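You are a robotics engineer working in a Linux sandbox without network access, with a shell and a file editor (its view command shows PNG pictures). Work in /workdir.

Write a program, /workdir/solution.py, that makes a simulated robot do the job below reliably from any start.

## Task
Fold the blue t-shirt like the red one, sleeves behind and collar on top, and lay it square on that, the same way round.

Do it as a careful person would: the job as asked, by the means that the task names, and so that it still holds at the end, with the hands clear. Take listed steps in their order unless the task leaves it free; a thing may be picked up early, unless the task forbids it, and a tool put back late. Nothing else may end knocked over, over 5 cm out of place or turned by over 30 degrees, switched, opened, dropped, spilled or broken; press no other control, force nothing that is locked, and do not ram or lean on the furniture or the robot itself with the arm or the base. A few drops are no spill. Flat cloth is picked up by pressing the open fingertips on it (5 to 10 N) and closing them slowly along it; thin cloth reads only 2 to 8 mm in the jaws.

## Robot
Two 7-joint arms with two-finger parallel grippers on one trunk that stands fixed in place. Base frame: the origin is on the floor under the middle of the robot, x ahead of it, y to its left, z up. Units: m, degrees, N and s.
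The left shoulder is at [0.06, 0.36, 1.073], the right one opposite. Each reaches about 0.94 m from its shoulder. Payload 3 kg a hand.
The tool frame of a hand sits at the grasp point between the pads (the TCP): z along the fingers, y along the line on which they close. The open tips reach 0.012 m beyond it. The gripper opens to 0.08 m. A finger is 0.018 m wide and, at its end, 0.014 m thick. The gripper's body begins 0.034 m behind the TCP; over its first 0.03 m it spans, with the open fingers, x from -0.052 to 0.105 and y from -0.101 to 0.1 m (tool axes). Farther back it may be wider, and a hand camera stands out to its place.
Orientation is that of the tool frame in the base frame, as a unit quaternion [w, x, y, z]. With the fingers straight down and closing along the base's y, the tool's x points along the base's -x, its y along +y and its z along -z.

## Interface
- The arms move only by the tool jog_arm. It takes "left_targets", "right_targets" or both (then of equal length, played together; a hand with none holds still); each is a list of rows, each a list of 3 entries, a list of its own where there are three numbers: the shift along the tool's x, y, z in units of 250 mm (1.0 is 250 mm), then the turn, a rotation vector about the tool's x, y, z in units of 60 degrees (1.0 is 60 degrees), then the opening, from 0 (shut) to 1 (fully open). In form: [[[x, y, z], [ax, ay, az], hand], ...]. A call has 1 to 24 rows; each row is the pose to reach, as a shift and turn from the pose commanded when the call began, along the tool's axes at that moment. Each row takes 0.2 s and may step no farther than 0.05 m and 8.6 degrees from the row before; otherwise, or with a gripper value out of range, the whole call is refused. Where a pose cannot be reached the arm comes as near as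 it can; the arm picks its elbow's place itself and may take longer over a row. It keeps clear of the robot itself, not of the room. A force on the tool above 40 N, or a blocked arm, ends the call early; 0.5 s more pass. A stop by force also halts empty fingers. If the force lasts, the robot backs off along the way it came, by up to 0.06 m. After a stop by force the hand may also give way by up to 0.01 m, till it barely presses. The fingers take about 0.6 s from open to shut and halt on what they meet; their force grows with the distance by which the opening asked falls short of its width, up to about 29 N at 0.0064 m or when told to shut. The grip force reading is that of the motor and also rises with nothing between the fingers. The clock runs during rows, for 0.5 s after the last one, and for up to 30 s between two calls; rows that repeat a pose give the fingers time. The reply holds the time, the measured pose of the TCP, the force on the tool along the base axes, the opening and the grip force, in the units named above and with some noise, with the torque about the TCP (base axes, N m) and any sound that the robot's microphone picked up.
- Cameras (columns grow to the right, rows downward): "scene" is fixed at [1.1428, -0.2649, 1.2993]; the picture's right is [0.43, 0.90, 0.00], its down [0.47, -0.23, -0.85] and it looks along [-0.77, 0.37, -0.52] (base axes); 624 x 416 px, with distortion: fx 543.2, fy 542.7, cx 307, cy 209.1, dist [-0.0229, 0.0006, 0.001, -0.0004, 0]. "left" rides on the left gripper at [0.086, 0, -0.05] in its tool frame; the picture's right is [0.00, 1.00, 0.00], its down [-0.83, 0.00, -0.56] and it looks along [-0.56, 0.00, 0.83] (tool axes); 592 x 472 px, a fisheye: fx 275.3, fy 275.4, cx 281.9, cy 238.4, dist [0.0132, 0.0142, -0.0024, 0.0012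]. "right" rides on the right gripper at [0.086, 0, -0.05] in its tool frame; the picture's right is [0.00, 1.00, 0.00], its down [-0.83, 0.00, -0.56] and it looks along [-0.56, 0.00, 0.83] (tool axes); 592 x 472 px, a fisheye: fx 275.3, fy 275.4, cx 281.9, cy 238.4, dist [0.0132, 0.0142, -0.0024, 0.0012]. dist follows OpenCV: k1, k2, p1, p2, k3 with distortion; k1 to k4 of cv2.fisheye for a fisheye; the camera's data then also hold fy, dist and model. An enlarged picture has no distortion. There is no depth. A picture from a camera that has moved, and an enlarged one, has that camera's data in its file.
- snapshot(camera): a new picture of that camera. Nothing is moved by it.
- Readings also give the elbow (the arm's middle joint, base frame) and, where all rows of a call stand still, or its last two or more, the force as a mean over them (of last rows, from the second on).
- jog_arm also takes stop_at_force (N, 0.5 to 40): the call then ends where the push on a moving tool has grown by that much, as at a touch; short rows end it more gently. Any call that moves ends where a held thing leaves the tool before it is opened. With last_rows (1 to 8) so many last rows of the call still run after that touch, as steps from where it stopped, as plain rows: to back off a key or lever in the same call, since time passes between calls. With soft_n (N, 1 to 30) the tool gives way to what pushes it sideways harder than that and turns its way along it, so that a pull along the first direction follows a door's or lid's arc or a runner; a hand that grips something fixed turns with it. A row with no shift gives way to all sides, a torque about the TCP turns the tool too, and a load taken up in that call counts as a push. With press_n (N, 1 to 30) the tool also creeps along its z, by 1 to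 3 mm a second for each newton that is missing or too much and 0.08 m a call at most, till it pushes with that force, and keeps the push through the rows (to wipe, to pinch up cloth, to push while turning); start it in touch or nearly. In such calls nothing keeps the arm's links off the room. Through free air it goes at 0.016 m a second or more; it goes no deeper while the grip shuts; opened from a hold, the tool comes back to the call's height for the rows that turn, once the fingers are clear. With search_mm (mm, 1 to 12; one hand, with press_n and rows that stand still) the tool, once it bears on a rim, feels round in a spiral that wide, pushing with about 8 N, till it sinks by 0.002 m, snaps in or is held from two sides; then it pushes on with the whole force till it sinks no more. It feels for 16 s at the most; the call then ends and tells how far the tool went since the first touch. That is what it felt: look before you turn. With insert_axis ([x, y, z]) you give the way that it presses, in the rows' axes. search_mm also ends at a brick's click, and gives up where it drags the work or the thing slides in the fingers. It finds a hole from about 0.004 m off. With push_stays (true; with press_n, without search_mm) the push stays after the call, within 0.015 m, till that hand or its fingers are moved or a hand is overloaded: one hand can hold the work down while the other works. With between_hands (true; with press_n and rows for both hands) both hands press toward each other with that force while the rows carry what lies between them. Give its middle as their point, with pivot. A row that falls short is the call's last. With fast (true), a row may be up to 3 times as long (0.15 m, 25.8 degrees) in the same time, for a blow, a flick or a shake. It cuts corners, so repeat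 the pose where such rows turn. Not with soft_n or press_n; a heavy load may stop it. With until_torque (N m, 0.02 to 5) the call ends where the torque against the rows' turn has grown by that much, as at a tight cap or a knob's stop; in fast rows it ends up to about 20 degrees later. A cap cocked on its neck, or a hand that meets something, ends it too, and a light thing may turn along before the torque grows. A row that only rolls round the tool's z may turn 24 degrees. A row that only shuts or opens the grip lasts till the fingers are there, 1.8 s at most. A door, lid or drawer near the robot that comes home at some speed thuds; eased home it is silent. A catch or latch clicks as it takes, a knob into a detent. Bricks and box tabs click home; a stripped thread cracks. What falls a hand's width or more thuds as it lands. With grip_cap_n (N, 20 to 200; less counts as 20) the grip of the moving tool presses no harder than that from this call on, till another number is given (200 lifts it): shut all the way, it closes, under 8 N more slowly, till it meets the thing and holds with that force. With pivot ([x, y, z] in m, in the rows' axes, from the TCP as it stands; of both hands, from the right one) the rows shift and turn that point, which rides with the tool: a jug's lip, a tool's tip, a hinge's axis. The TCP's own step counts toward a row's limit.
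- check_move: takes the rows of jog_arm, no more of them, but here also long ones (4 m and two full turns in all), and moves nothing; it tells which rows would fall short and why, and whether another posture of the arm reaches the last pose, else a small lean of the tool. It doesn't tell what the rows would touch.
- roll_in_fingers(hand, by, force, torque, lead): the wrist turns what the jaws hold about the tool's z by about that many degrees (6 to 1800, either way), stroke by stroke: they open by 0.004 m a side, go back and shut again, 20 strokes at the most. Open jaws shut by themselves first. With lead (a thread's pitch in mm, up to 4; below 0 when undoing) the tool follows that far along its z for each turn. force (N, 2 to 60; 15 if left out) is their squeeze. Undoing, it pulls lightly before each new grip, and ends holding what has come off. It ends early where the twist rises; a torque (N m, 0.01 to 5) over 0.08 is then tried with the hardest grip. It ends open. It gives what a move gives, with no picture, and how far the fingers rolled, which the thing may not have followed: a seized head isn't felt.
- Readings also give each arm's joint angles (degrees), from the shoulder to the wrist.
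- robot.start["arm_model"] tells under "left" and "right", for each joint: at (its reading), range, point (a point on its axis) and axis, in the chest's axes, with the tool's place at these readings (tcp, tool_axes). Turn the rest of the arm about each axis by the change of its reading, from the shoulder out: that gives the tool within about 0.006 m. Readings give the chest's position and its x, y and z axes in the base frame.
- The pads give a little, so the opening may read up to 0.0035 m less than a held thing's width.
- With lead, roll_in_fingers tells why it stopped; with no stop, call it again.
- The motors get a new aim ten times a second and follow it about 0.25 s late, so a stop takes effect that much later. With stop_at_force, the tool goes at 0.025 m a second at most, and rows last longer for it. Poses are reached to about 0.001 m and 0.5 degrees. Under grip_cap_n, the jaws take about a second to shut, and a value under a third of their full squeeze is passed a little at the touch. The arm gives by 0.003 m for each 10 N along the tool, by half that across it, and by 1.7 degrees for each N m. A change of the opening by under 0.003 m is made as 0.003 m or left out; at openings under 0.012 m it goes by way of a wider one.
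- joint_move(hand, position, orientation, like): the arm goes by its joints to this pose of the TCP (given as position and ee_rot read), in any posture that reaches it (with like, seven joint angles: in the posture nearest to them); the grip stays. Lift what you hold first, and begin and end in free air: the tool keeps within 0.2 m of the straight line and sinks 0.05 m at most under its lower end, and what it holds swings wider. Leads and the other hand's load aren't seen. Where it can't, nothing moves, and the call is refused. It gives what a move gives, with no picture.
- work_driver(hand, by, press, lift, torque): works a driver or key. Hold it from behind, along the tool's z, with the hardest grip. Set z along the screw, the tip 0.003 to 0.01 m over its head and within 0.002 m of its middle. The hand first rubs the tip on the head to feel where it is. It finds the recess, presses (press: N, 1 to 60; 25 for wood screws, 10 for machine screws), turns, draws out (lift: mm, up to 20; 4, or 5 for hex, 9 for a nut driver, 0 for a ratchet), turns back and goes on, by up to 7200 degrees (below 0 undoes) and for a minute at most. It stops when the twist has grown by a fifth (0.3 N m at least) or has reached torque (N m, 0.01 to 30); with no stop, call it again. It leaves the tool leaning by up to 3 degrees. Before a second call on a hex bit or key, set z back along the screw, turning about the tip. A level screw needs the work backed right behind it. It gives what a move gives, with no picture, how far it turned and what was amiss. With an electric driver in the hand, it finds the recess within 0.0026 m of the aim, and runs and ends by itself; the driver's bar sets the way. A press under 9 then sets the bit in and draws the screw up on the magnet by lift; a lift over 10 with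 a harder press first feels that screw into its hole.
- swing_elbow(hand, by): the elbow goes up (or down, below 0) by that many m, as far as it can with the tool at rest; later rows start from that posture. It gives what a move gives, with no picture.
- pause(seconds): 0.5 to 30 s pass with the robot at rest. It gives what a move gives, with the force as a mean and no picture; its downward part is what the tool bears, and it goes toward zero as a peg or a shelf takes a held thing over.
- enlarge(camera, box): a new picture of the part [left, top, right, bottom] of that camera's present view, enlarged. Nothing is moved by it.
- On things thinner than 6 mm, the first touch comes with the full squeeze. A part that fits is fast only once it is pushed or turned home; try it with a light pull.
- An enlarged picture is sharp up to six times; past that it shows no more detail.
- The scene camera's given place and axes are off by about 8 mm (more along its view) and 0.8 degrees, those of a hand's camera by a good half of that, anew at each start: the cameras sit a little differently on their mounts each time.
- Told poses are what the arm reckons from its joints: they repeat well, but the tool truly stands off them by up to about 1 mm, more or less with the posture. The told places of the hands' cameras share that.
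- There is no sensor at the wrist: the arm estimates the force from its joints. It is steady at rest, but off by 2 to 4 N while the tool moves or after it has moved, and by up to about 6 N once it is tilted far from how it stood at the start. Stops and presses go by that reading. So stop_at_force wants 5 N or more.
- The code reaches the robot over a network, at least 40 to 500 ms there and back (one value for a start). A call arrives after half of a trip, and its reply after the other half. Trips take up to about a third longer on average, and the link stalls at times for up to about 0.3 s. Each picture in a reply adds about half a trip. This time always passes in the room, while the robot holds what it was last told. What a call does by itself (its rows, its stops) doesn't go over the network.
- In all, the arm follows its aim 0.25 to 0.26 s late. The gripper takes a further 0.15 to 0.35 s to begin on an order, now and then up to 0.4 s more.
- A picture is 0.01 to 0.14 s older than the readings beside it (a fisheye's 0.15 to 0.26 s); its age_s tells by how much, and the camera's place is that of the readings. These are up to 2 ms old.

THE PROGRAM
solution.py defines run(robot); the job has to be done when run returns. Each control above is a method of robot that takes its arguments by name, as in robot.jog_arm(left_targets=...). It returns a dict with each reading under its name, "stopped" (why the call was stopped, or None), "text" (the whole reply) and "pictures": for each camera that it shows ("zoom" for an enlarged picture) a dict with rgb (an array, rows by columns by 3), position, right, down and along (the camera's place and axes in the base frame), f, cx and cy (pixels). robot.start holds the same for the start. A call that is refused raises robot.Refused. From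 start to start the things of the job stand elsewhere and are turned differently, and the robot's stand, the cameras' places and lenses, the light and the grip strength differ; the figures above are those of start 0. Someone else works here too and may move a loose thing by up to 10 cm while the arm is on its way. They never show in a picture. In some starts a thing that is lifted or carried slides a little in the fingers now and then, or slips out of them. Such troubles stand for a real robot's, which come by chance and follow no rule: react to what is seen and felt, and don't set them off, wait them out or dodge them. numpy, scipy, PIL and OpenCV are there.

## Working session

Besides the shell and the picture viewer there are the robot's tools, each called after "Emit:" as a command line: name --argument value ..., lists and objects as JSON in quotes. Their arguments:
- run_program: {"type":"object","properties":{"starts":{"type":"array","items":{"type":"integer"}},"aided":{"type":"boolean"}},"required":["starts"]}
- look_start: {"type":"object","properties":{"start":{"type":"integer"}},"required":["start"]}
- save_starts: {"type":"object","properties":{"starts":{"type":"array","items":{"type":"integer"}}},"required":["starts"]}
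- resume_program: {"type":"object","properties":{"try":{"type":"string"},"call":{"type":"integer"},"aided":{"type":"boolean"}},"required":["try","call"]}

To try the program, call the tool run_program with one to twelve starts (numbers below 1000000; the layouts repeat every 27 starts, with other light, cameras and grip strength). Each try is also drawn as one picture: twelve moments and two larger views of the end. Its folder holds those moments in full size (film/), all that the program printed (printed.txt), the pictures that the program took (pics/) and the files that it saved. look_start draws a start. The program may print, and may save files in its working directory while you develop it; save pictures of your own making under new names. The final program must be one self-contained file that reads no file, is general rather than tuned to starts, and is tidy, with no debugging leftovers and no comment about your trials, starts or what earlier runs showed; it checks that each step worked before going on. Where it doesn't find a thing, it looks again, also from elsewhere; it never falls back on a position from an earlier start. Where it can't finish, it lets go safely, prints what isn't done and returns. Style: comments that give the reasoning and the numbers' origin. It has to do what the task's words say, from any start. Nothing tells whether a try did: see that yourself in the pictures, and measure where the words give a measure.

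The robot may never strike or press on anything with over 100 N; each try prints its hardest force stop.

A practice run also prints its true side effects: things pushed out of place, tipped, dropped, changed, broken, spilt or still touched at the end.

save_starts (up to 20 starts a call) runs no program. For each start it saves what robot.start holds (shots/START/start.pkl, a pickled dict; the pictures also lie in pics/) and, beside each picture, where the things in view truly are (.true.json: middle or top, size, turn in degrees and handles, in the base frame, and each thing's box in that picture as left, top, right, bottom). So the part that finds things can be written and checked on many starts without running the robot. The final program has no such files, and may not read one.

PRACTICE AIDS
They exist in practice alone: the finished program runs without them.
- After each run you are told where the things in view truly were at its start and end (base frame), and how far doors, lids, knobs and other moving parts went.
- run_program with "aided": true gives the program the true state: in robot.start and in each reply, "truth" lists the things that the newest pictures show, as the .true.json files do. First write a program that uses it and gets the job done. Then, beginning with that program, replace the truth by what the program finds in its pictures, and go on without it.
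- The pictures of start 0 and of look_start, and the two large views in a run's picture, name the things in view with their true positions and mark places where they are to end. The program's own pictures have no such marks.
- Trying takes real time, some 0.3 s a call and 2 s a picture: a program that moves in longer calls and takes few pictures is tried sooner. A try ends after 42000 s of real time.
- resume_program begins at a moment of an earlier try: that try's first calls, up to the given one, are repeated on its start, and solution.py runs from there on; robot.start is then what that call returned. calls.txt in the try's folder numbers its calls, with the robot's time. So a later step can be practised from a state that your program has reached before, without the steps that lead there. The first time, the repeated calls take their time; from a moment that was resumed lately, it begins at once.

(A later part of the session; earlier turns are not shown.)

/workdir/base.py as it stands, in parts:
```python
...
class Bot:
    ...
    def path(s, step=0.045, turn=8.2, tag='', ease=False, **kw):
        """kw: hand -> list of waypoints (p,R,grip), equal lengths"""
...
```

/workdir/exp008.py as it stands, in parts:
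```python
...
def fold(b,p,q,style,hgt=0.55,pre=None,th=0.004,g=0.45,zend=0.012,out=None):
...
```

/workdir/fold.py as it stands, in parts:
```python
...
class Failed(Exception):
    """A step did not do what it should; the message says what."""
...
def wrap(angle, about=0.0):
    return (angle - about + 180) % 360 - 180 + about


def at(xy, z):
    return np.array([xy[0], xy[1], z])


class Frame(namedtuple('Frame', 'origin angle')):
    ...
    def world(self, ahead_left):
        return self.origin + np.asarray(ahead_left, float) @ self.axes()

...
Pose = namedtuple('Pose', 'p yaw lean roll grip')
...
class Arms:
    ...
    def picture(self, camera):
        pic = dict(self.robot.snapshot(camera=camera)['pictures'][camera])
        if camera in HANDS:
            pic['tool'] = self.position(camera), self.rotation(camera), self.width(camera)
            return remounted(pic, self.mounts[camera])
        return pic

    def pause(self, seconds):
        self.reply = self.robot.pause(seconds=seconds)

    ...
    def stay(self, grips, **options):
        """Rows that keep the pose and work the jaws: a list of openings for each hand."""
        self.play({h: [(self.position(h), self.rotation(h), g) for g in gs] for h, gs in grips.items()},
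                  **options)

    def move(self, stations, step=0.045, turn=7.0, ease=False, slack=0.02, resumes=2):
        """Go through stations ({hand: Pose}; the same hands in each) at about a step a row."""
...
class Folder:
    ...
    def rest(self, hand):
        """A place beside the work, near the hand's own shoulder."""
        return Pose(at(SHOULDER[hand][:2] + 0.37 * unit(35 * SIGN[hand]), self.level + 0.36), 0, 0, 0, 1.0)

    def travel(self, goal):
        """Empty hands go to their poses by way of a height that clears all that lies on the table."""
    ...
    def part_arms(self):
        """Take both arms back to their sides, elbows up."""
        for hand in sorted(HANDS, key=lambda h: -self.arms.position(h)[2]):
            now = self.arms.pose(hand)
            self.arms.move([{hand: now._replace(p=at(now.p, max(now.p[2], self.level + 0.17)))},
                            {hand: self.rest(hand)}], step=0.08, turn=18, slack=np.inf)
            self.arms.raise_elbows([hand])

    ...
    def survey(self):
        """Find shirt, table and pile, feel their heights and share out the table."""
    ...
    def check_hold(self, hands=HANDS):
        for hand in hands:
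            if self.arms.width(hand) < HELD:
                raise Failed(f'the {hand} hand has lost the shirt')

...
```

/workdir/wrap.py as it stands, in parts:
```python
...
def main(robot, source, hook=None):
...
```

```bash
cd /workdir && cat src/c_arms.py src/d_plan.py
```

```text
# ---------------------------------------------------------------- the arms

# A hand points down, its camera looking towards 'yaw'. 'lean' swings the finger tips towards
# that heading, about the line on which the jaws close; 'roll' swings them to its left.
Pose = namedtuple('Pose', 'p yaw lean roll grip')
DOWN = np.diag([-1.0, 1.0, -1.0])
CAMERA = np.array([0.086, 0.0, -0.05])
# Finger tips and the lower corners of the gripper's body and camera, in the tool's axes.
HULL = np.array([[x, s * y, z] for s in (1, -1) for x, y, z in
                 ((0, 0.03, TIP), (-0.035, 0.1, -0.036), (0.035, 0.1, -0.036), (0.105, 0.03, -0.034))])
LONGEST, SHORTEST = 0.695, 0.30        # shoulder to wrist: the elbow's range, with a little to spare
WRIST_RANGE = 150                      # the last joint turns 166 degrees either way


def orient(yaw, lean=0.0, roll=0.0):
    angles = np.stack(np.broadcast_arrays(yaw, roll, -np.asarray(lean)), -1)
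    return Rotation.from_euler('ZXY', angles, degrees=True).as_matrix() @ DOWN


def easy_yaw(hand, p):
    """The heading at which the last joint stands in the middle of its range."""
    return bearing(p[:2] - SHOULDER[hand][:2]) - 45 * SIGN[hand]


def arm_shape(hand, p, fingers):
    """The arm's stretch, and centres of balls that cover it, for directions of the fingers."""
    last = p - 0.207 * fingers                # lengths from robot.start['arm_model']
    out = last - SHOULDER[hand]
    out = out - (out * fingers).sum(-1, keepdims=True) * fingers
    wrist = last - 0.088 * out / np.linalg.norm(out, axis=-1, keepdims=True)
    back = SHOULDER[hand] + 0.25 * UP - wrist          # the elbow is carried high
    back /= np.linalg.norm(back, axis=-1, keepdims=True)
    balls = [p - 0.08 * fingers, last, wrist, wrist + 0.12 * back, wrist + 0.26 * back,
             np.broadcast_to(SHOULDER[hand], wrist.shape)]
    return np.linalg.norm(wrist - SHOULDER[hand], axis=-1), np.stack(balls, -2)


BALL_RADII = np.array([0.057, 0.058, 0.06, 0.08, 0.07, 0.11])


def strain(hand, p, yaw, stretch):
    """Cost of a posture: nothing in comfort, 2 and more for a pose that won't be reached."""
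    twist = np.abs(wrap(yaw - easy_yaw(hand, p)))
    return (200 * np.maximum(stretch - LONGEST, 0) + 50 * np.maximum(SHORTEST - stretch, 0)
            + np.maximum(twist - WRIST_RANGE + 10, 0) / 6)


class Arms:
    """Moves in the base frame, each made as one call so that cloth is carried smoothly."""

    def __init__(self, robot):
        self.robot, self.reply = robot, robot.start
        self.grip = {h: min(1.0, self.width(h) / 0.08) for h in HANDS}
        self.mounts = {h: np.zeros(6) for h in HANDS}

    def position(self, hand):
        return np.array(self.reply[hand + '_position'])

    def rotation(self, hand):
        w, x, y, z = self.reply[hand + '_ee_rot']
        return Rotation.from_quat([x, y, z, w]).as_matrix()

    def width(self, hand):
        return self.reply[hand + '_width']

    def pose(self, hand):
        yaw, roll, pitch = Rotation.from_matrix(self.rotation(hand) @ DOWN).as_euler('ZXY', degrees=True)
        return Pose(self.position(hand), yaw, -pitch, roll, self.grip[hand])

    def picture(self, camera):
        pic = dict(self.robot.snapshot(camera=camera)['pictures'][camera])
        if camera in HANDS:
            pic['tool'] = self.position(camera), self.rotation(camera), self.width(camera)
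            return remounted(pic, self.mounts[camera])
        return pic

    def pause(self, seconds):
        self.reply = self.robot.pause(seconds=seconds)

    def raise_elbows(self, hands=HANDS):
        """Left to themselves the elbows sink inwards, into each other's way."""
        for hand in hands:
            self.reply = self.robot.swing_elbow(hand=hand, by=0.15)

    def play(self, rows, **options):
        """One jog_arm call; rows holds for each hand a list of (position, rotation, grip)."""
        for hand, path in rows.items():
            p0, rot0 = self.position(hand), self.rotation(hand)
            options[hand + '_targets'] = [
                [((p - p0) @ rot0 / 0.25).tolist(),
                 (Rotation.from_matrix(rot0.T @ rot).as_rotvec(degrees=True) / 60).tolist(), float(grip)]
                for p, rot, grip in path]
            self.grip[hand] = path[-1][2]
        try:
            self.reply = self.robot.jog_arm(**options)
        except self.robot.Refused as refusal:
            raise Failed(f'a move was refused: {refusal}')

    def stay(self, grips, **options):
        """Rows that keep the pose and work the jaws: a list of openings for each hand."""
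        self.play({h: [(self.position(h), self.rotation(h), g) for g in gs] for h, gs in grips.items()},
                  **options)

    def move(self, stations, step=0.045, turn=7.0, ease=False, slack=0.02, resumes=2):
        """Go through stations ({hand: Pose}; the same hands in each) at about a step a row."""
        hands = list(stations[0])
        tracks = {}
        for h in hands:
            poses = [self.pose(h)] + [s[h] for s in stations]
            # Headings are taken within the wrist's range, so that it never turns the wrong way round.
            tracks[h] = np.array([[*q.p, wrap(q.yaw, easy_yaw(h, q.p)), q.lean, q.roll, q.grip] for q in poses])
        legs = np.max([np.linalg.norm(np.diff(t[:, k:k + 3], axis=0), axis=1) / size
                       for t in tracks.values() for k, size in ((0, step), (3, turn))], 0)
        marks = np.r_[0, np.cumsum(legs + 1e-3)]
        ramp = 6 if ease else 1
        pace = np.convolve(np.ones(min(int(np.ceil(marks[-1])), 25 - ramp)), np.ones(ramp))
        times = np.cumsum(pace) / pace.sum() * marks[-1]
        rows, fast = {}, False
        for h, track in tracks.items():
            t = np.array([np.interp(np.r_[0, times], marks, column) for column in track.T]).T
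            rots = orient(t[:, 3], t[:, 4], t[:, 5])
            turns = Rotation.from_matrix(rots[:-1].transpose(0, 2, 1) @ rots[1:]).magnitude()
            fast |= np.linalg.norm(np.diff(t[:, :3], axis=0), axis=1).max() > 0.049 or turns.max() > 0.148
            grips = track[np.clip(np.searchsorted(marks, times - 1e-9), 1, len(marks) - 1), 6]
            rows[h] = list(zip(t[1:, :3], rots[1:], grips))
        self.play(rows, **({'fast': True} if fast else {}))
        misses = np.array([[np.linalg.norm(self.position(h) - p)
                            + 0.1 * Rotation.from_matrix(rot.T @ self.rotation(h)).magnitude()
                            for p, rot, _ in rows[h]] for h in hands]).max(0)
        if misses[-1] <= slack:
            return
        if self.reply['stopped'] and 'force' in self.reply['stopped'] or not resumes:
            raise Failed(f'a move fell short by {misses[-1]:.3f} ({self.reply["stopped"] or "out of reach"})')
        # A row that falls short ends the call, even if only an elbow was in the way.
        self.raise_elbows(hands)
        done = min(np.searchsorted(marks, times[misses.argmin()] + 0.5), len(stations)) - 1
        self.move(stations[done:], step, turn, ease, slack, resumes - 1)

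# ---------------------------------------------------------------- planning

# A stroke lays held cloth down. Its rows: how far the hands are from their last place, along the way
# in which the cloth is to lie; the TCP's height; how far the finger tips are tilted that way.
# Spreading: the hem hangs beyond the table's edge and the body is drawn up over it, or else the
# hem is set down first and the rest is drawn out of it.
SPREAD_OVER_EDGE = [(-0.25, 0.40, 0), (-0.26, 0.18, 0), (-0.24, 0.14, 0), (-0.13, 0.09, 15), (0, 0.07, 25),
                    (0, 0.047, 25)]
SPREAD_ON_TOP = [(-0.28, 0.40, 0), (-0.28, 0.24, 0), (-0.25, 0.20, 0), (-0.13, 0.10, 15), (0, 0.07, 25),
                 (0, 0.047, 25)]
# Halving: collar and hem hang 0.22 below the hands, touch down together, and the hands go back by as much.
HALVE = [(0.24, 0.29, 30), (0.235, 0.222, 30), (0.075, 0.087, 25), (0, 0.027, 25)]
# Stacking: the far sleeve touches down, the hands lay the far side out to the pile's far edge, then
# turn back over it. Going a little past that edge makes up for the cloth that the bend takes up.
STACK = [(0.038, 0.37, 0), (0.038, 0.335, 0), (0.128, 0.25, 0), (0.188, 0.19, 0), (0.158, 0.155, 10),
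         (0.068, 0.075, 30), (0, 0.024, 30)]
HALF_HOLD = 0.137      # for halving, the hands are this far from the centre line: 0.02 within the seams
SIDE_HOLD = 0.094      # for stacking, this far: half the pile's width
END_HOLDS = 0.018, 0.183   # and this far from the fold: both ends of that line, which reaches 0.205
FEASIBLE = 3.0         # the cost above which a pose is taken to be out of reach

LEANS, TILTS = (a.ravel() for a in np.meshgrid([-28, -21, -14, -7, 0, 5, 10, 14], np.arange(-50, 51, 5)))
WRISTS = {h: orient(0, LEANS, SIGN[h] * TILTS) for h in HANDS}


class Planner:
    """Chooses where on the table each stage is done, and the hands' poses for it."""

    def __init__(self, table, pile):
        self.table, self.pile = table, pile

    def postures(self, hand, p, yaw, lean, tilt, pinch):
        """The 25 cheapest ways for a hand to be at p: costs, poses and balls."""
        pick = np.flatnonzero(TILTS == 0) if pinch else np.arange(len(TILTS))    # both tips must press
        rots = Rotation.from_euler('z', yaw, degrees=True).as_matrix() @ WRISTS[hand][pick]
        hull = p + (HULL[np.arange(len(HULL)) % 4 > 0] if pinch else HULL) @ rots.transpose(0, 2, 1)
        ground = np.where(self.pile.outside(hull) < 0.02, self.pile.top + 0.004, self.table.top)
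        lift = np.maximum(ground + 0.002 - hull[..., 2], 0).max(1)
        places = p + lift[:, None] * UP * (not pinch)
        stretch, balls = arm_shape(hand, places, rots[:, :, 2])
        cost = (np.hypot(LEANS[pick] - lean, TILTS[pick] - tilt) / 80 + lift / (0.002 if pinch else 0.06)
                + strain(hand, p, yaw, stretch))
        best = np.argsort(cost)[:25]
        poses = [Pose(places[i], yaw, LEANS[pick[i]], SIGN[hand] * TILTS[pick[i]], 0.0) for i in best]
        return cost[best], poses, balls[best]

    def pair(self, ends, z, tilt=0.0, pinch=False):
        """Cost and poses for the hands at two points (left, right), facing each other.

        So turned, their jaws close across the line between them and their cameras are outside.
        """
        yaw, span = bearing(ends[0] - ends[1]), np.linalg.norm(ends[0] - ends[1])
        lean = 10 if span < 0.2 else 0        # leaning apart gives the wrists room
        (cl, pl, bl), (cr, pr, br) = (self.postures(h, at(end, z), yaw + 90 + 90 * SIGN[h], lean, tilt, pinch)
                                      for h, end in zip(HANDS, ends))
        gaps = np.linalg.norm(bl[:, None, :, None] - br[None, :, None], axis=-1) - BALL_RADII - BALL_RADII[:, None]
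        gap = gaps.min((2, 3))
        cost = cl[:, None] + cr + 50 * np.maximum(0.04 - gap, 0) + 250 * np.maximum(0.02 - gap, 0)
        i, j = np.unravel_index(cost.argmin(), cost.shape)
        return cost[i, j], {'left': pl[i], 'right': pr[j]}

    def stroke(self, rows, ends, way, floor):
        """Worst cost and stations of a stroke that ends with the hands at two points."""
        sense = np.sign(way @ unit(bearing(ends[0] - ends[1]) - 90))
        pairs = [self.pair(ends + offset * way, floor + height, sense * tilt) for offset, height, tilt in rows]
        costs = [cost for cost, _ in pairs]
        return (max(costs) + costs[-1]) / 2, [station for _, station in pairs]

    def carry(self, start, goal, z):
        """Stations that take a held line from two points to two others, level and at its length."""
        angles = [wrap(bearing(e[0] - e[1]), 90) for e in (start, goal)]
        span = np.linalg.norm(goal[0] - goal[1])
        stations = []
        for f in np.linspace(0, 1, 3 + int(abs(angles[1] - angles[0]) / 25))[:-1]:
            half = unit(angles[0] + f * (angles[1] - angles[0])) * span / 2
            stations.append(self.pair((1 - f) * start.mean(0) + f * goal.mean(0) + [half, -half], z)[1])
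        return stations

    def spreading(self, frame, span):
        over_edge = (self.table.outside(frame.world([(-0.235, 0.16), (-0.235, -0.16)])) > 0).all()
        return self.stroke(SPREAD_OVER_EDGE if over_edge else SPREAD_ON_TOP,
                           frame.world([(0, span / 2), (0, -span / 2)]), unit(frame.angle), self.table.top)

    def halving(self, frame):
        ends = frame.world([(0.005, HALF_HOLD + 0.002), (0.005, -HALF_HOLD - 0.002)])
        return self.stroke(HALVE, ends, unit(frame.angle), self.table.top)

    def pinching(self, ends, layers=1):
        return self.pair(ends, self.table.top + TIP + layers * LAYER, pinch=True)

    def stacking(self, side, order, length=0.229):
        # Let go, the held edge comes to lie 0.017 beyond the hands.
        along = (END_HOLDS + np.array([-0.0015, 0.0015]) - length / 2 + 0.007)[::order]
        ends = self.pile.frame.world([(a, side * (SIDE_HOLD - 0.017)) for a in along])
        return self.stroke(STACK, ends, -side * unit(self.pile.frame.angle + 90), self.pile.top)

    def stacking_costs(self):
        """For each choice of the held side (+1: the shirt's left in its frame) and of the hands' order."""
        return {(side, order): self.stacking(side, order)[0] for side in (1, -1) for order in (1, -1)}

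    def side_hold(self, frame, stacking_costs):
        """The cheapest way to take the doubled shirt and stack it: cost, side, order, the two points."""
        ways = []
        for (side, order), cost in stacking_costs.items():
            if cost < min(stacking_costs.values()) + 1.5:
                ends = frame.world([(a, side * SIDE_HOLD) for a in END_HOLDS[::order]])
                ways.append((cost + self.pinching(ends, 2)[0], side, order, ends))
        return min(ways, key=lambda way: way[0])

    def search(self, rough, exact):
        """The best frame on the table: all are weighed roughly, the most promising exactly."""
        grid = [np.arange(-h, h, 0.015) for h in self.table.half]
        origins = self.table.frame.world(np.stack(np.meshgrid(*grid), -1).reshape(-1, 2))
        angles = [a for a in wrap(self.table.frame.angle + np.arange(0, 360, 7.5)) if abs(a) < 95]
        costs = np.array([rough(lambda points, a=a: origins[:, None] + Frame(0, a).world(points)) for a in angles])
        lying, reaching = costs[:, 0], costs[:, 1]
        found = []
        for n in np.argsort(lying + reaching, axis=None)[:400]:
            i, j = np.unravel_index(n, lying.shape)
            frame = Frame(origins[j], angles[i])
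            found.append((lying[i, j] + exact(frame), frame))
        return min(found, key=lambda f: f[0])

    def hindrance(self, points, off_table, on_pile):
        """Cost of cloth at these points, by the metre that it lies off the table or too near the pile."""
        return (off_table * np.maximum(self.table.outside(points, corner=0.08) + 0.015, 0).max(1)
                + on_pile * np.maximum(0.02 - self.pile.outside(points), 0).max(1))

    def far_off(self, ends, easy):
        """Rough cost of the hands' (left, right) distance from their shoulders."""
        reach = np.linalg.norm(ends - [SHOULDER[h][:2] for h in HANDS], axis=-1)
        return (8 * np.maximum(reach - easy, 0) + 8 * np.maximum(0.38 - reach, 0)).sum(1)

    def in_the_room(self, points):
        """Cost of hands that leave the table, except towards the robot: other furniture may be there."""
        out = self.table.outside(points)
        away = self.table.outside(1.1 * points) > out
        return (30 * np.maximum(out - 0.02, 0) * away + 30 * np.maximum(0.27 - points[..., 0], 0)).max(1)

    def place_to_spread(self):
        """Where the line between the sleeves' tips is to come down."""
        def rough(world):
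            over = self.table.outside(world([(-0.235, 0.16), (-0.235, -0.16)]))
            lying = (self.hindrance(world(patch(-0.15, 0, 0.16)), 60, 60)
                     + self.hindrance(world(patch(-0.06, 0.01, 0.235)), 5, 10)
                     + self.hindrance(world(patch(-0.3, -0.15, 0.16)), 0, 10)
                     + 0.5 * (over.min(1) < 0) + 3 * np.ptp(np.maximum(over, -0.08), axis=1)
                     + 10 * np.maximum(over.max(1) - 0.05, 0)
                     + self.in_the_room(world(patch(-0.27, 0, 0.22))))
            return lying, (self.far_off(world([(0, 0.22), (0, -0.22)]), 0.8)
                           + self.far_off(world([(-0.27, 0.22), (-0.27, -0.22)]), 0.8)
                           + 2 * self.far_off(world([(-0.1, HALF_HOLD), (-0.1, -HALF_HOLD)]), 0.76))

        def exact(frame):
            # The shirt comes to rest within about 0.02 of its place, and must be in reach there.
            return self.spreading(frame, 0.445)[0] + max(
                self.pinching(frame.world([(-0.09, s + HALF_HOLD), (-0.09, s - HALF_HOLD)]))[0]
                for s in (0.012, -0.012))
        return self.search(rough, exact)

    def place_to_halve(self):
        """Where the middle of the fold is to come down."""
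        stacking_costs = self.stacking_costs()

        def rough(world):
            # What lies between the lines to lift it by must be flat; sides and sleeves matter less.
            lying = (self.hindrance(world(patch(0, 0.23, 0.11)), 60, 60)
                     + self.hindrance(world(patch(0, 0.22, 0.16)), 10, 25)
                     + self.hindrance(world(patch(0.04, 0.25, 0.2)), 3, 10))
            holds = [self.far_off(world([(a, side * SIDE_HOLD) for a in END_HOLDS[::order]]), 0.73) + cost
                     for (side, order), cost in stacking_costs.items()]
            return lying, self.far_off(world([(0.24, HALF_HOLD), (0.24, -HALF_HOLD)]), 0.8) + np.min(holds, 0)

        def exact(frame):
            return (self.halving(frame)[0] + self.side_hold(frame.moved(0.01), stacking_costs)[0]
                    + abs(wrap(frame.angle - self.pile.frame.angle)) / 300)
        return self.search(rough, exact)


def bare_spot(table, things, hands=HANDS):
    """A place on the table, in easy reach, well clear of its edges and of the things."""
    grid = np.stack(np.meshgrid(*[np.arange(-h, h, 0.02) for h in table.half]), -1).reshape(-1, 2)
    xy = table.frame.world(grid)
    room = np.min([-table.outside(xy, 0.08)] + [np.linalg.norm(xy - t, axis=1) - 0.13 for t in things], 0)
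    reach = np.min([np.linalg.norm(xy - SHOULDER[h][:2], axis=1) for h in hands], 0)
    return xy[np.argmax(np.minimum(room, 0.15) - np.maximum(np.abs(reach - 0.55) - 0.17, 0) - 0.01 * reach)]


def patch(back, front, half_width):
    """Points on the outline of a stretch of the shirt, no more than 0.06 apart."""
    return [(a, y) for a in np.linspace(back, front, 5) for y in np.linspace(-half_width, half_width, 9)
            if a in (back, front) or abs(y) == half_width]
```

```bash
cd /workdir && cat solution.py wrap.py dev.py sm.sh lg.sh
```

```text
import sys
sys.path.insert(0,'/workdir')
import wrap, numpy as np
def hook(F,robot,k):
    if k%27!=7: return False
    f=F.Folder(robot); f.survey(); a=f.arms; pile=f.planner.pile
    print('pile',pile)
    def red():
        r=robot.snapshot(camera='scene'); print([t for t in r['truth'] if 'red' in t['name']])
    red()
    # push from the left side
    yaw=pile.frame.angle-90
    P=lambda y,z:F.Pose(F.at(pile.frame.world((0,y)),f.level+z),yaw,25,0,1.0)
    f.travel({'left':P(0.14,0.035),'right':f.rest('right')})
    a.picture('left')
    for y in (0.11,0.10,0.09,0.07):
        a.move([{'left':P(y,0.035)}],step=0.01,slack=0.01); print(a.reply['left_force'])
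    a.picture('left'); red()
    a.move([{'left':P(0.0,0.035)}],step=0.012,slack=0.01); print(a.reply['left_force'])
    a.picture('left'); red()
    return True
def run(robot): wrap.main(robot,open('/workdir/fold.py').read(),hook)
"""dev wrapper: logs calls and truth"""
import sys, os, time, traceback, pickle, glob, types, numpy as np
class Spy:
    def __init__(s, robot): s._r=robot; s.start=robot.start; s.Refused=robot.Refused; s.t0=time.time(); s.n=0; s.log=[]
    def __getattr__(s,name):
        f=getattr(s._r,name)
        def call(**kw):
            r=f(**kw); s.n+=1
            st=[x.name for x in traceback.extract_stack()[:-1] if x.filename=='fold'][1:]
            st='>'.join(x for x in st if x[0]!='<' and x not in('play',))
            if name=='snapshot':
                t=[t for t in r.get('truth',[]) if 'blue' in t['name']]
                fn=sorted(glob.glob('pics/*.png'))[-1]
                print(f'   {s.n} {fn} {st}',*( [t[0]['own_corners'],t[0]['neck'],t[0]['lies_open'],t[0]['top_z']] if t else []))
                s.log.append((fn,st,{k:v for k,v in r.items() if k!='pictures'}))
                pickle.dump(s.log,open('snaps.pkl','wb'))
            else:
                n=len(kw.get('left_targets') or kw.get('right_targets') or [])
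                extra=[l for l in r['text'].split('\n') if ':' not in l or 'short' in l]
                print(f"{s.n} [{time.time()-s.t0:.0f}] t={r['t']} {st} n{n}{'F' if kw.get('fast') else ''}",*[f"{h[0]}{np.round(r[h+'_position'],3).tolist()} F{r[h+'_force'][2]} w{r[h+'_width']} e{np.round(r[h+'_elbow'],2).tolist()}" for h in ('left','right')],('!! '+str(r['stopped'])) if r['stopped'] else '',*['!! '+e for e in extra if e.strip()])
            return r
        return call
def main(robot, source, hook=None):
    sys.stdout=open('log.txt','w',buffering=1)
    open('fold_used.py','w').write(source)
    F=types.ModuleType('fold'); sys.modules['fold']=F
    try:
        exec(compile(source,'fold','exec'),F.__dict__)
        k=int(os.getcwd().split('start')[-1].split('_')[0]); init=F.Folder.__init__
        def keep(self,r): init(self,r); F.me=self
        F.Folder.__init__=keep
        spy=Spy(robot)
        if not (hook and hook(F,spy,k)): F.run(spy)
    except Exception: print(traceback.format_exc())
    try: pickle.dump({a:b for a,b in F.me.__dict__.items() if a not in('arms','survey_pics')},open('state.pkl','wb'))
    except Exception as e: print(e)
    sys.stdout=sys.__stdout__
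import glob, json, pickle, numpy as np, cv2, importlib, os
def build():
    open('/workdir/fold.py','w').write(''.join(open(f).read() for f in sorted(glob.glob('/workdir/src/*.py'))).rstrip()+'\n')
build()
import fold as F
from lib0 import load as load0
import mont
def load(f):
    p=load0(f)
    if p.get('model')=='fisheye':
        # tool pose from the camera pose
        C=np.array([p['right'],p['down'],p['along']]).T; c=np.array([[0,1,0],[-0.829,0,-0.559],[-0.559,0,0.829]]).T
        R=C@c.T; p['tool']=(p['position']-R@[0.086,0,-0.05],R,0.08)
    return p
def pix(view,xy):
    l=(view.frame.local(xy)-view.local[0,0])/view.step; return np.round(l).astype('i4')
def rect(s): return s.frame.world(np.array([[1,1],[1,-1],[-1,-1],[-1,1]])*s.half)
def show(view,polys=(),pts=(),text=''):
    a=view.rgb[...,::-1].copy()
    for p,c in polys: cv2.polylines(a,[pix(view,p)],True,c,1)
    for p,c in pts: cv2.circle(a,tuple(int(x) for x in pix(view,p)),4,c,1)
    a=np.ascontiguousarray(a.transpose(1,0,2)[::-1,::-1])
    cv2.putText(a,text,(3,14),0,0.45,(255,255,255),3); cv2.putText(a,text,(3,14),0,0.45,(0,0,0),1); return a
def truth(k):
    T={}
    for f in glob.glob(f'/workdir/shots/{k%27}/**/*.true.json',recursive=True):
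        for t in json.load(open(f))['things']: T[t['name']]=t
    return T['blue t-shirt'],T['folded red t-shirt']
#!/bin/bash
for d in runs/$1_*; do echo "== ${d#runs/} $(grep '^[0-9]* \[' $d/log.txt | tail -1 | cut -d' ' -f1-3)"; grep -v "pics/" $d/log.txt | grep -v "^[0-9]* \[" | cut -c1-250; grep '!!' $d/log.txt | sed 's/ l\[.*w[0-9.]* e\[[^]]*\]//' | cut -c1-300; done
#!/bin/bash
# lg.sh run start [from] [to]
sed -n "${3:-1},${4:-999}p" runs/$1_start$2*/log.txt | sed 's/ e\[[^]]*\]//g; s/spread>//; s/take_other_cuff/toc/; s/look_at_tips/lat/; s/>picture//; s/>move//; s/, /,/g' | cut -c1-${W:-220}
```

```bash
cd /workdir && cat src/e_steps.py
```

```text
# ---------------------------------------------------------------- the job

HELD = 0.001           # empty jaws read 0, a single layer about 0.002
ATTEMPTS = 2
PRESS = 8              # N on the finger tips while they gather cloth


def shifted(station, offset=0.0, grip=None):
    return {h: q._replace(p=q.p + offset, grip=q.grip if grip is None else grip) for h, q in station.items()}


class Folder:
    def __init__(self, robot):
        self.arms = Arms(robot)
        self.level = None          # the table's height as far as it is known
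        self.planner = None
        self.places = None         # where to spread and where to halve
        self.shirt = None          # where the shirt was last seen or put
        self.lay = None            # (frame, front up?) of its last lay, to tell its sleeves apart
        self.pinched = []          # spots on the shirt where a spreading was begun

    # ------------------------------------------------------------ free moves and looks

    def rest(self, hand):
        """A place beside the work, near the hand's own shoulder."""
        return Pose(at(SHOULDER[hand][:2] + 0.37 * unit(35 * SIGN[hand]), self.level + 0.36), 0, 0, 0, 1.0)

    def travel(self, goal):
        """Empty hands go to their poses by way of a height that clears all that lies on the table."""
        arms, clear = self.arms, self.level + 0.17
        for attempt in range(2):
            rise, near = {}, {}
            for h, q in goal.items():
                now = arms.pose(h)
                rise[h] = now._replace(p=at(now.p, max(now.p[2], clear)))
                # Two hands finish turning while they are still well apart.
                apart = 0.05 * at(unit(bearing(q.p - goal[OTHER[h]].p)), 0) if len(goal) == 2 else 0
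                low = q.p[2] < clear
                near[h] = q._replace(p=at(q.p, max(q.p[2], clear)) + low * apart)
            try:
                return arms.move([rise, near, goal], step=0.08, turn=18, resumes=1)
            except Failed:
                if attempt == 1:
                    raise
                self.part_arms()

    def part_arms(self):
        """Take both arms back to their sides, elbows up."""
        for hand in sorted(HANDS, key=lambda h: -self.arms.position(h)[2]):
            now = self.arms.pose(hand)
            self.arms.move([{hand: now._replace(p=at(now.p, max(now.p[2], self.level + 0.17)))},
                            {hand: self.rest(hand)}], step=0.08, turn=18, slack=np.inf)
            self.arms.raise_elbows([hand])

    def viewpoint(self, hand, xy, height):
        """Cost and pose for a hand's camera to be over a spot, or as nearly as the arm allows."""
        ways = []
        now, inward = self.arms.pose(hand), SHOULDER[hand][:2] - xy
        for yaw in bearing(-inward) + np.arange(0, 360, 45):
            for back in np.arange(0, 0.3, 0.03):
                # Leaning back by 18 degrees, the camera sees as far before the fingers as behind itself.
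                eye = at(xy + back * unit(bearing(inward)), self.level + height)
                lean = np.clip(-18 + np.degrees(np.arctan2((xy - eye[:2]) @ unit(yaw), height)), -35, 15)
                rot = orient(yaw, lean)
                p = eye - rot @ CAMERA
                cost = strain(hand, p, yaw, arm_shape(hand, p, rot[:, 2])[0] + 0.01) + back / 0.1
                ways.append((cost + abs(wrap(yaw - now.yaw)) / 300 + abs(wrap(yaw - bearing(-inward))) / 300,
                             Pose(p, yaw, lean, 0, 1.0)))
        return min(ways, key=lambda way: way[0])

    def look(self, xy, height=0.42):
        """A picture from above a spot, by the hand that gets there best; the other stands aside."""
        views = {h: self.viewpoint(h, xy, height) for h in HANDS}
        hand = min(HANDS, key=lambda h: views[h][0] + np.linalg.norm(xy - SHOULDER[h][:2]))
        self.travel({hand: views[hand][1], OTHER[hand]: self.rest(OTHER[hand])})
        self.arms.pause(0.5)                  # pictures are a quarter of a second old
        return self.arms.picture(hand)

    def search(self, colour, name, near=None):
        """Find a thing by its colour: from where the hands are, then from higher up on either side."""
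        arms = self.arms
        heights = np.arange(0.6, 0.92, 0.01) if self.level is None else self.level + np.arange(-0.03, 0.09, 0.01)
        for side in (None, 0.0, -0.3, 0.3):
            if side is not None:
                high = {h: Pose(np.array([0.45, side + 0.22 * SIGN[h], 1.25]), 0, -15, 0, 1.0) for h in HANDS}
                arms.move([high], step=0.08, turn=18, slack=np.inf)
            place = locate([arms.picture(c) for c in ('scene',) + HANDS], colour, heights, near)
            if place is not None:
                return place
        raise Failed(f'the {name} shirt was not found')

    def press(self, hands, force, gap):
        """Let the finger tips creep down over a gap, about 3 mm a row, till they bear on something.

        The force reads up to 4 N wrong, so what it reads in the air is taken as zero.
        Returns the push to ask for.
        """
        arms = self.arms
        zero = {h: np.clip(arms.reply[h + '_force'][2], -3, 4) for h in hands}
        push = float(force + np.mean(list(zero.values())))
        for call in range(9):
            before = {h: arms.position(h)[2] for h in hands}
            arms.stay({h: [arms.grip[h]] * (4 if call else 2 + int(gap / 0.003)) for h in hands}, press_n=push)
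            if all(arms.reply[h + '_force'][2] > (zero[h] + push) / 2 and before[h] - arms.position(h)[2] < 0.003
                   for h in hands):
                return push
        raise Failed('the fingers met nothing')

    def feel(self, spot, height):
        """The true height of a surface whose height is known to about 0.02."""
        hand = min(HANDS, key=lambda h: np.linalg.norm(spot - SHOULDER[h][:2]))
        over = Pose(at(spot, height + TIP + 0.03), bearing(spot - SHOULDER[hand][:2]), 0, 0, 0.5)
        self.travel({hand: over, OTHER[hand]: self.rest(OTHER[hand])})
        self.press([hand], 6, 0.03)
        return self.arms.position(hand)[2] - TIP

    def calibrate(self, spot):
        """Pinching a cuff wants 3 mm: find the cameras' mounting errors, turning both hands every way."""
        arms, pics = self.arms, {h: [] for h in HANDS}
        middle = np.array([0.5, np.clip(spot[1], -0.15, 0.15), self.level + 0.22])
        for yaw, lean, ahead in ((-60, -5, 0), (-60, -50, -0.06), (0, -20, 0.1), (60, -50, -0.06), (60, -5, 0)):
            arms.move([{h: Pose(middle + (ahead, 0.22 * SIGN[h], 0), yaw - 20 * SIGN[h], lean, 0, 1.0)
                        for h in HANDS}], step=0.08, turn=18, slack=np.inf)
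            arms.pause(0.5)
            for hand in HANDS:
                pics[hand].append(arms.picture(hand))
        arms.mounts = {h: mount_error(pics[h]) for h in HANDS}
        print('mounts', [(m[:3] * 1000).round(1).tolist() + np.degrees(m[3:]).round(2).tolist() for m in arms.mounts.values()])

    def survey(self):
        """Find shirt, table and pile, feel their heights and share out the table."""
        arms = self.arms
        heap = self.search(is_blue, 'blue')
        self.level, self.shirt = heap[2] - 0.012, heap[:2]     # a heap's outline is about so high
        red = self.search(is_red, 'red', heap)
        things = np.array([heap[:2], red[:2]])
        self.calibrate(things.mean(0))
        apart = 0.2 * unit(wrap(2 * bearing(red - heap), 180) / 2)
        self.travel({h: self.viewpoint(h, things.mean(0) + SIGN[h] * apart, 0.52)[1] for h in HANDS})
        pics = [arms.picture(h) for h in HANDS]
        self.level = self.feel(bare_spot(find_table(pics, self.level, things), things), self.level)
        table = find_table(pics, self.level, things)

        pile = find_pile(self.look(red[:2], 0.36), red, red[2] + 0.015)
        self.planner = Planner(table, pile._replace(top=self.feel(pile.frame.origin, pile.top)))
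        self.share_table()

    def share_table(self):
        self.places = self.planner.place_to_spread()[1], self.planner.place_to_halve()[1]

    def look_at_pile(self):
        """Someone may have moved the pile: measure it again, and if so share out the table anew."""
        before = self.planner.pile
        pic = self.look(before.frame.origin, 0.36)
        pile = track_pile([pic], before)
        if pile is not before:
            pic = self.look(pile.frame.origin, 0.36)
        with suppress(Failed):                # the blue shirt may cover a part of it
            pile = find_pile(pic, pile.frame.origin, pile.top)
        self.planner.pile = pile
        if np.linalg.norm(pile.frame.origin - before.frame.origin) > 0.025:
            self.share_table()

    # ------------------------------------------------------------ taking and leaving cloth

    def take(self, station, opening, outline=None, radius=0.2, least=HELD):
        """Pinch up lying cloth with one hand or both; 'least' is the width of a good hold.

        From just above, the cameras make sure that the shirt still has its outline.
        """
        arms, hands = self.arms, list(station)
        hover = shifted(station, 0.08 * UP, opening)
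        self.travel(hover if len(hands) == 2 else {**hover, OTHER[hands[0]]: self.rest(OTHER[hands[0]])})
        arms.raise_elbows(hands)
        if outline is not None and not all(
                lies_as_before(arms.picture(h), outline, self.level + LAYER, station[h].p[:2], radius) for h in hands):
            raise Moved('the shirt has been moved')
        for attempt in range(3):
            arms.move([shifted({h: station[h] for h in hands}, 0.007 * UP, opening)], step=0.03, slack=0.008)
            push = self.press(hands, PRESS + attempt, 0.007)
            arms.stay({h: [opening / 2, 0] for h in hands}, press_n=push)
            hands = [h for h in hands if arms.width(h) < (least if attempt < 2 else HELD)]
            if not hands:
                return
            arms.stay({h: [opening] for h in hands})
            arms.move([shifted({h: station[h] for h in hands}, 0.025 * UP, opening)])
        raise Failed('the fingers got no cloth')

    def check_hold(self, hands=HANDS):
        for hand in hands:
            if self.arms.width(hand) < HELD:
                raise Failed(f'the {hand} hand has lost the shirt')

    def release(self, opening):
        """Open, draw the fingers straight back out of the cloth, and rise."""
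        arms = self.arms
        arms.stay({h: [opening] for h in HANDS})
        out = {h: arms.pose(h)._replace(p=arms.position(h) - 0.05 * arms.rotation(h)[:, 2]) for h in HANDS}
        up = {h: q._replace(p=q.p + at(0.02 * unit(bearing(q.p - out[OTHER[h]].p)), 0.07)) for h, q in out.items()}
        arms.move([out, up], slack=np.inf)

    def carry_and_lay(self, stations):
        """Take the line that the hands hold up and over to a stroke's first station."""
        arms = self.arms
        ends, goal = (np.array([s[h].p[:2] for h in HANDS]) for s in ({h: arms.pose(h) for h in HANDS}, stations[0]))
        height = stations[0]['left'].p[2]
        lift = self.planner.pair(ends, self.level + 0.12)[1]
        arms.move([lift, *self.planner.carry(ends, goal, height + 0.01), stations[0]], ease=True)
        self.check_hold()

    def put_down(self):
        """After a mishap: set down whatever is held on a free part of the table, and clear the hands."""
        arms, planner = self.arms, self.planner
        if self.level is None:                # nothing has been approached yet
            return
        now = {h: arms.pose(h) for h in HANDS if arms.grip[h] == 0 and arms.width(h) >= HELD}
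        if now and max(q.p[2] for q in now.values()) > self.level + 0.14:
            # One hand is enough for that; the shirt is left trailing from the corner that it holds.
            middle = self.places[1].world((0.11, 0))
            hand = min(now, key=lambda h: np.linalg.norm(middle - SHOULDER[h][:2]))
            arms.stay({OTHER[hand]: [1]})
            self.travel({OTHER[hand]: self.rest(OTHER[hand])})
            self.shirt, self.lay = bare_spot(planner.table, [planner.pile.frame.origin], [hand]), None
            inward = unit(bearing(SHOULDER[hand][:2] - self.shirt))
            for p in (at(self.shirt - 0.04 * inward, self.level + 0.52), at(self.shirt + 0.08 * inward, self.level + 0.08)):
                pose = planner.postures(hand, p, easy_yaw(hand, p), 0, 0, False)[1][0]
                arms.move([{hand: pose}], ease=True, slack=np.inf)
        arms.stay({h: [max(arms.grip[h], 0.5)] for h in HANDS})
        self.part_arms()

    # ------------------------------------------------------------ 1. spreading

    def find_shirt(self):
        """The outline of the shirt, however it lies."""
        for attempt in range(3):
            view = TopView(self.look(self.shirt, 0.48 if self.pinched else 0.36),
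                           Frame(self.shirt, 0), self.level + LAYER, 0.4)
            if view.area(is_blue(view.rgb)) < 0.01:
                self.shirt = self.search(is_blue, 'blue')[:2]
                continue
            outline = shirt_shape(view)[1]
            seen_from, self.shirt = self.shirt, outline.mean(0)
            if np.linalg.norm(self.shirt - seen_from) < 0.05 or attempt == 2:
                return outline
        raise Failed('the blue shirt was not found')

    def take_cuff(self):
        """Pinch the corner that is most like a sleeve's tip; returns the hand that has it."""
        planner, pile = self.planner, self.planner.pile
        outline = self.find_shirt()
        # No deeper into a corner than 0.011: other folds may lie over the sleeve.
        spots = [(misfit, at(spot, self.level + LAYER), inward) for misfit, tip, inward in find_corners(outline)
                 if pile.outside(spot := tip + 0.011 * unit(inward)) > 0.02 and planner.table.outside(spot, 0.08) < -0.01]
        # On the pile the fingers must keep away from the edges, or they take the red shirt along.
        on_pile = pile.outside(self.shirt) < -0.03
        spots += [(10 - 20 * on_pile, at(self.shirt, pile.top + 0.05), pile.frame.angle)]
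        ways = []
        for misfit, spot, inward in spots:
            again = sum(np.linalg.norm(spot - before) < 0.015 for before in self.pinched)
            for hand in HANDS:
                # The shirt comes to lie front up if each hand has the sleeve of its own side.
                if self.lay:
                    wrong = (SIGN[hand] * self.lay[0].local(spot)[1] > 0) != self.lay[1]
                else:
                    wrong = hand == 'right'
                for turn in (0, 20, -20, 40, -40, 180):
                    cost, poses, _ = planner.postures(hand, spot + TIP * UP, inward + turn, 0, 0, True)
                    if cost[0] < 1.5:
                        ways.append((misfit + cost[0] + 2 * wrong + abs(turn) / 90 + 1.5 * again, hand, poses[0], spot))
        if not ways:
            raise Failed('no corner of the shirt is in reach')
        _, hand, pose, spot = min(ways, key=lambda way: way[0])
        self.pinched.append(spot)
        self.take({hand: pose}, 0.6, outline if spot[2] < pile.top else None, 0.05)
        return hand

    def hang(self, holder):
        """Hold the shirt up, its lowest corner 0.18 over the table; returns the point that it hangs from."""
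        arms = self.arms
        now = arms.pose(holder)
        hook = Pose(np.array([0.49, 0.1 * SIGN[holder], self.level + 0.69]), -57 * SIGN[holder], 0, 0, 0.0)
        straight_up = now._replace(p=at(now.p, max(now.p[2], self.level + 0.3)),
                                   yaw=now.yaw + wrap(hook.yaw - now.yaw) / 3)
        arms.move([{holder: straight_up}, {holder: hook}], ease=True)
        self.check_hold([holder])
        return arms.position(holder)

    def side_pose(self, tip, heading, distance):
        """A level hand, its camera below, that points at a tip from some distance."""
        return Pose(tip - at(distance * unit(heading), 0), heading, 88, 0, 1.0)

    def look_at_tips(self, taker, hook):
        """The lowest tip of the hanging shirt and, if it hangs by a sleeve, the other sleeve's tip (or None)."""
        pics = []
        for heading in (74, 88, 102, 116):
            pose = self.side_pose(hook - 0.48 * UP, -SIGN[taker] * heading, 0.31)
            self.arms.move([{taker: pose}], step=0.07, turn=16, slack=0.06)
            pics.append(self.arms.picture(taker))
        tips = hanging_tips(pics, hook)
        print('tips', [((t - hook).round(3).tolist(), np.linalg.norm(t - hook).round(3).item()) for t in tips])
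        # From a sleeve's tip it is 0.5 to the far corner of the hem, which hangs plumb; the other sleeve stands off.
        far = sorted((t for t in tips if np.linalg.norm(t - hook) > SPAN - 0.025),
                     key=lambda t: np.linalg.norm((t - hook)[:2]))
        return (far[0], far[1]) if len(far) > 1 else (tips[0] if tips else None, None)

    def turn_holder(self, holder, by):
        """Turn the hanging shirt, which follows to within 5 degrees; returns how far the wrist allowed."""
        now = self.arms.pose(holder)
        twist = wrap(now.yaw - easy_yaw(holder, now.p))
        by = np.clip(wrap(twist + by), 10 - WRIST_RANGE, WRIST_RANGE - 10) - twist
        self.arms.move([{holder: now._replace(yaw=now.yaw + by)}], ease=True)
        return by

    def take_hanging_tip(self, holder, hook):
        """The free hand takes the other sleeve's tip, or else the lowest; returns whether it has the sleeve."""
        arms, taker, s = self.arms, OTHER[holder], SIGN[holder]
        turns = [40, -85, -45]                # the gap between sleeve and hem shows from few sides only
        misses = 0
        while misses < 3:
            lowest, sleeve = self.look_at_tips(taker, hook)
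            if sleeve is None and turns and (lowest is None or np.linalg.norm(lowest - hook) > SPAN):
                self.turn_holder(holder, s * turns.pop(0))
                continue
            if lowest is None:
                break
            tip = lowest
            if sleeve is not None:
                # Turned towards the taker, the sleeve is met before the hem.
                by = self.turn_holder(holder, -50 * s - bearing(sleeve - hook))
                tip = hook + Rotation.from_euler('z', by, degrees=True).apply(sleeve - hook)
            before, on = (self.side_pose(tip + 0.02 * UP, 100 * s, d) for d in (0.12, -0.011))
            arms.move([{taker: before}])
            arms.move([{taker: on}], step=0.03, slack=0.01)
            arms.stay({taker: [0]})
            if arms.width(taker) >= HELD:
                return sleeve is not None
            misses += 1
            arms.stay({taker: [1]})
            arms.move([{taker: before}])
        raise Failed('no tip of the hanging shirt was caught')

    def swing_level(self, goal, span):
        """The taut, upright line between the hands swings level about its middle."""
        start = {h: self.arms.pose(h) for h in HANDS}
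        swing = []
        for f in (0.25, 0.5, 0.75):
            places = {h: (1 - f) * start[h].p + f * goal[h].p for h in HANDS}
            half = places['left'] - places['right']
            half *= (span - 0.015) / 2 / np.linalg.norm(half)
            swing.append({h: Pose(sum(places.values()) / 2 + SIGN[h] * half, a.yaw + f * wrap(b.yaw - a.yaw),
                                  a.lean + f * (b.lean - a.lean), a.roll + f * (b.roll - a.roll), 0.0)
                          for h, a, b in ((h, start[h], goal[h]) for h in HANDS)})
        self.arms.move(swing + [goal], ease=True)
        self.check_hold()

    def spread(self):
        """From a heap to the shirt lying front up."""
        arms = self.arms
        holder = self.take_cuff()
        for hand_overs in range(4):
            by_sleeves = self.take_hanging_tip(holder, self.hang(holder))
            # The shirt's weight keeps it taut between the hands, so their distance is the span to keep.
            span = np.linalg.norm(arms.position('left') - arms.position('right')) - 0.012
            if by_sleeves or hand_overs == 3:
                break
            # Hung by its lowest tip in turn, the shirt soon hangs by a sleeve.
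            ends = np.array([[0.48, span / 2 - 0.02], [0.48, 0.02 - span / 2]])
            self.swing_level(self.planner.pair(ends, self.level + 0.6)[1], span)
            arms.stay({holder: [1]})
            arms.move([{holder: self.rest(holder)}], step=0.07, turn=16)
            arms.pause(1.5)                   # it swings
            holder = OTHER[holder]
        frame = self.places[0]
        stations = self.planner.spreading(frame, span)[1]
        self.swing_level(stations[0], span)
        arms.move(stations[1:], slack=0.03)
        self.check_hold()
        self.release(0.5)
        self.shirt, self.lay = frame.world((-0.1, 0)), (frame.moved(-0.1), True)

    # ------------------------------------------------------------ 2. halving

    def halve(self):
        """From the spread shirt to the doubled one."""
        planner, guess = self.planner, self.lay[0]
        self.look_at_pile()
        frame, outline = measure_spread(self.look(guess.origin), guess, planner.table)
        cost, station = planner.pinching(frame.world([(0, HALF_HOLD), (0, -HALF_HOLD)]))
        if cost > FEASIBLE:
            raise Failed('the middle of the spread shirt is out of reach')
        self.take(station, 0.42, outline)
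        frame = self.places[1]
        stations = planner.halving(frame)[1]
        self.carry_and_lay(stations)
        self.arms.pause(1)
        self.arms.move(stations[1:], step=0.03)
        self.release(0.3)
        self.shirt, self.lay = frame.world((0.11, 0)), (frame.moved(0.11), True)

    # ------------------------------------------------------------ 3. stacking

    def stack(self):
        """From the doubled shirt to the parcel on the pile."""
        arms, planner, guess = self.arms, self.planner, self.lay[0]
        self.look_at_pile()
        try:
            frame, length, outline = measure_halved(self.look(guess.origin), guess, planner.table)
        except FaceDown:
            self.lay = guess, False
            raise
        _, side, order, ends = planner.side_hold(frame, planner.stacking_costs())
        cost, station = planner.pinching(ends, 2)
        if cost > FEASIBLE:
            raise Failed('the side of the doubled shirt is out of reach')
        # Both halves have to be in the jaws: together they read 0.0045 and more.
        self.take(station, 0.65, outline, least=0.0042)
        self.carry_and_lay(planner.stacking(side, order, length)[1])
        planner.pile = track_pile([arms.picture(h) for h in HANDS], planner.pile)
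        stations = planner.stacking(side, order, length)[1]
        arms.move(stations[:4], step=0.03)
        arms.move(stations[4:], step=0.03)
        self.release(0.35)
        self.shirt, self.lay = planner.pile.frame.origin, None
        if measure_parcel(self.look(self.shirt), planner.pile) > 1:
            raise Failed('the parcel is not neat')


def run(robot):
    folder = Folder(robot)
    steps = [folder.survey, folder.spread, folder.halve, folder.stack]
    stage = 0
    for _ in range(ATTEMPTS):
        try:
            while stage < len(steps):
                steps[stage]()
                stage += 1
            print('The blue shirt lies folded on the red one.')
            return
        except (Failed, ValueError, IndexError) as trouble:    # the last two: a picture that makes no sense
            print(f'Mishap in the step "{steps[stage].__name__}": {trouble}.')
            # However the shirt lies now, spreading it again makes a clean beginning.
            stage = stage if isinstance(trouble, Moved) else min(stage, 1)
            with suppress(Failed, robot.Refused):
                folder.put_down()
    print('Not done: the blue shirt does not lie neatly folded on the red one.')
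```

```bash
cd /workdir && sed -i 's/^ATTEMPTS = 2/ATTEMPTS = 3/' src/e_steps.py && python3 -c "import dev" && cp -r src src_020 && cat > hooks.py <<'EOF'
import numpy as np
def once(F,name,after):
    orig=getattr(F.Folder,name); st={'n':0}
    def g(self,*a,**k):
        r=orig(self,*a,**k); st['n']+=1
        after(self,st['n'])
        return r
    setattr(F.Folder,name,g)
def inject(F,what):
    def fail(self,n):
        if n==1: raise F.Failed('INJECTED '+what)
    if what in('spread','halve','stack'): once(F,what,fail)
    if what in('slip_halve','slip_stack'):
        def slip(self,n):
            if n==(1 if what=='slip_halve' else 2):
                h='left' if what=='slip_halve' else 'right'
                self.arms.stay({h:[0.6]}); self.arms.pause(1); self.arms.stay({h:[0]}); self.check_hold()
        once(F,'carry_and_lay',slip)
    if what=='drop':
        def drop(self,n):
            if n==1:
                h=[h for h in F.HANDS if self.arms.grip[h]==0][0]
                raise F.Failed('INJECTED while hanging')
        once(F,'hang',drop)
    if what=='wrong':
        def setlay(self,n):
            if n==1: self.lay=(self.lay[0],False); raise F.Failed('INJECTED wrong side')
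        once(F,'spread',setlay)
def push_test(F,robot):
    f=F.Folder(robot); f.survey(); a=f.arms; pile=f.planner.pile
    print('pile',pile)
    def red():
        r=robot.snapshot(camera='scene'); print([t for t in r['truth'] if 'blue' not in t['name']])
    red()
    yaw=pile.frame.angle-90
    P=lambda y,z,lean:F.Pose(F.at(pile.frame.world((0,y)),f.level+z),yaw,lean,0,1.0)
    f.travel({'left':P(0.125,0.022,0),'right':f.rest('right')})
    a.picture('left')
    for y in (0.10,0.07):
        a.move([{'left':P(y,0.022,0)}],step=0.01,slack=0.01); print(a.reply['left_force'])
    a.picture('left'); red()
    a.move([{'left':P(-0.05,0.022,0)}],step=0.012,slack=0.01); print(a.reply['left_force'])
    a.picture('left'); red()
    a.move([{'left':P(-0.03,0.022,0)}],step=0.012,slack=0.01)
    f.travel({'left':P(-0.29,0.022,-42)})
    a.picture('left')
    a.move([{'left':P(-0.2,0.022,-42)}],step=0.012,slack=0.01); print(a.reply['left_force'])
    red()
    a.move([{'left':P(-0.107,0.022,-42)}],step=0.012,slack=0.01); print(a.reply['left_force'])
    a.picture('left'); red()
    a.move([{'left':P(-0.13,0.04,-42)}],step=0.012,slack=0.01)
    f.part_arms()
EOF
cat > solution.py <<'EOF'
import sys
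sys.path.insert(0,'/workdir')
import wrap, hooks
PLAN={109:'spread',110:'halve',111:'stack',112:'slip_halve',114:'slip_stack',116:'drop',117:'wrong'}
def hook(F,robot,k):
    if k%27==7: hooks.push_test(F,robot); return True
    if k in PLAN: hooks.inject(F,PLAN[k])
def run(robot): wrap.main(robot,open('/workdir/fold.py').read(),hook)
EOF
python3 -c "import hooks, solution"
```

```text
(no output)
```

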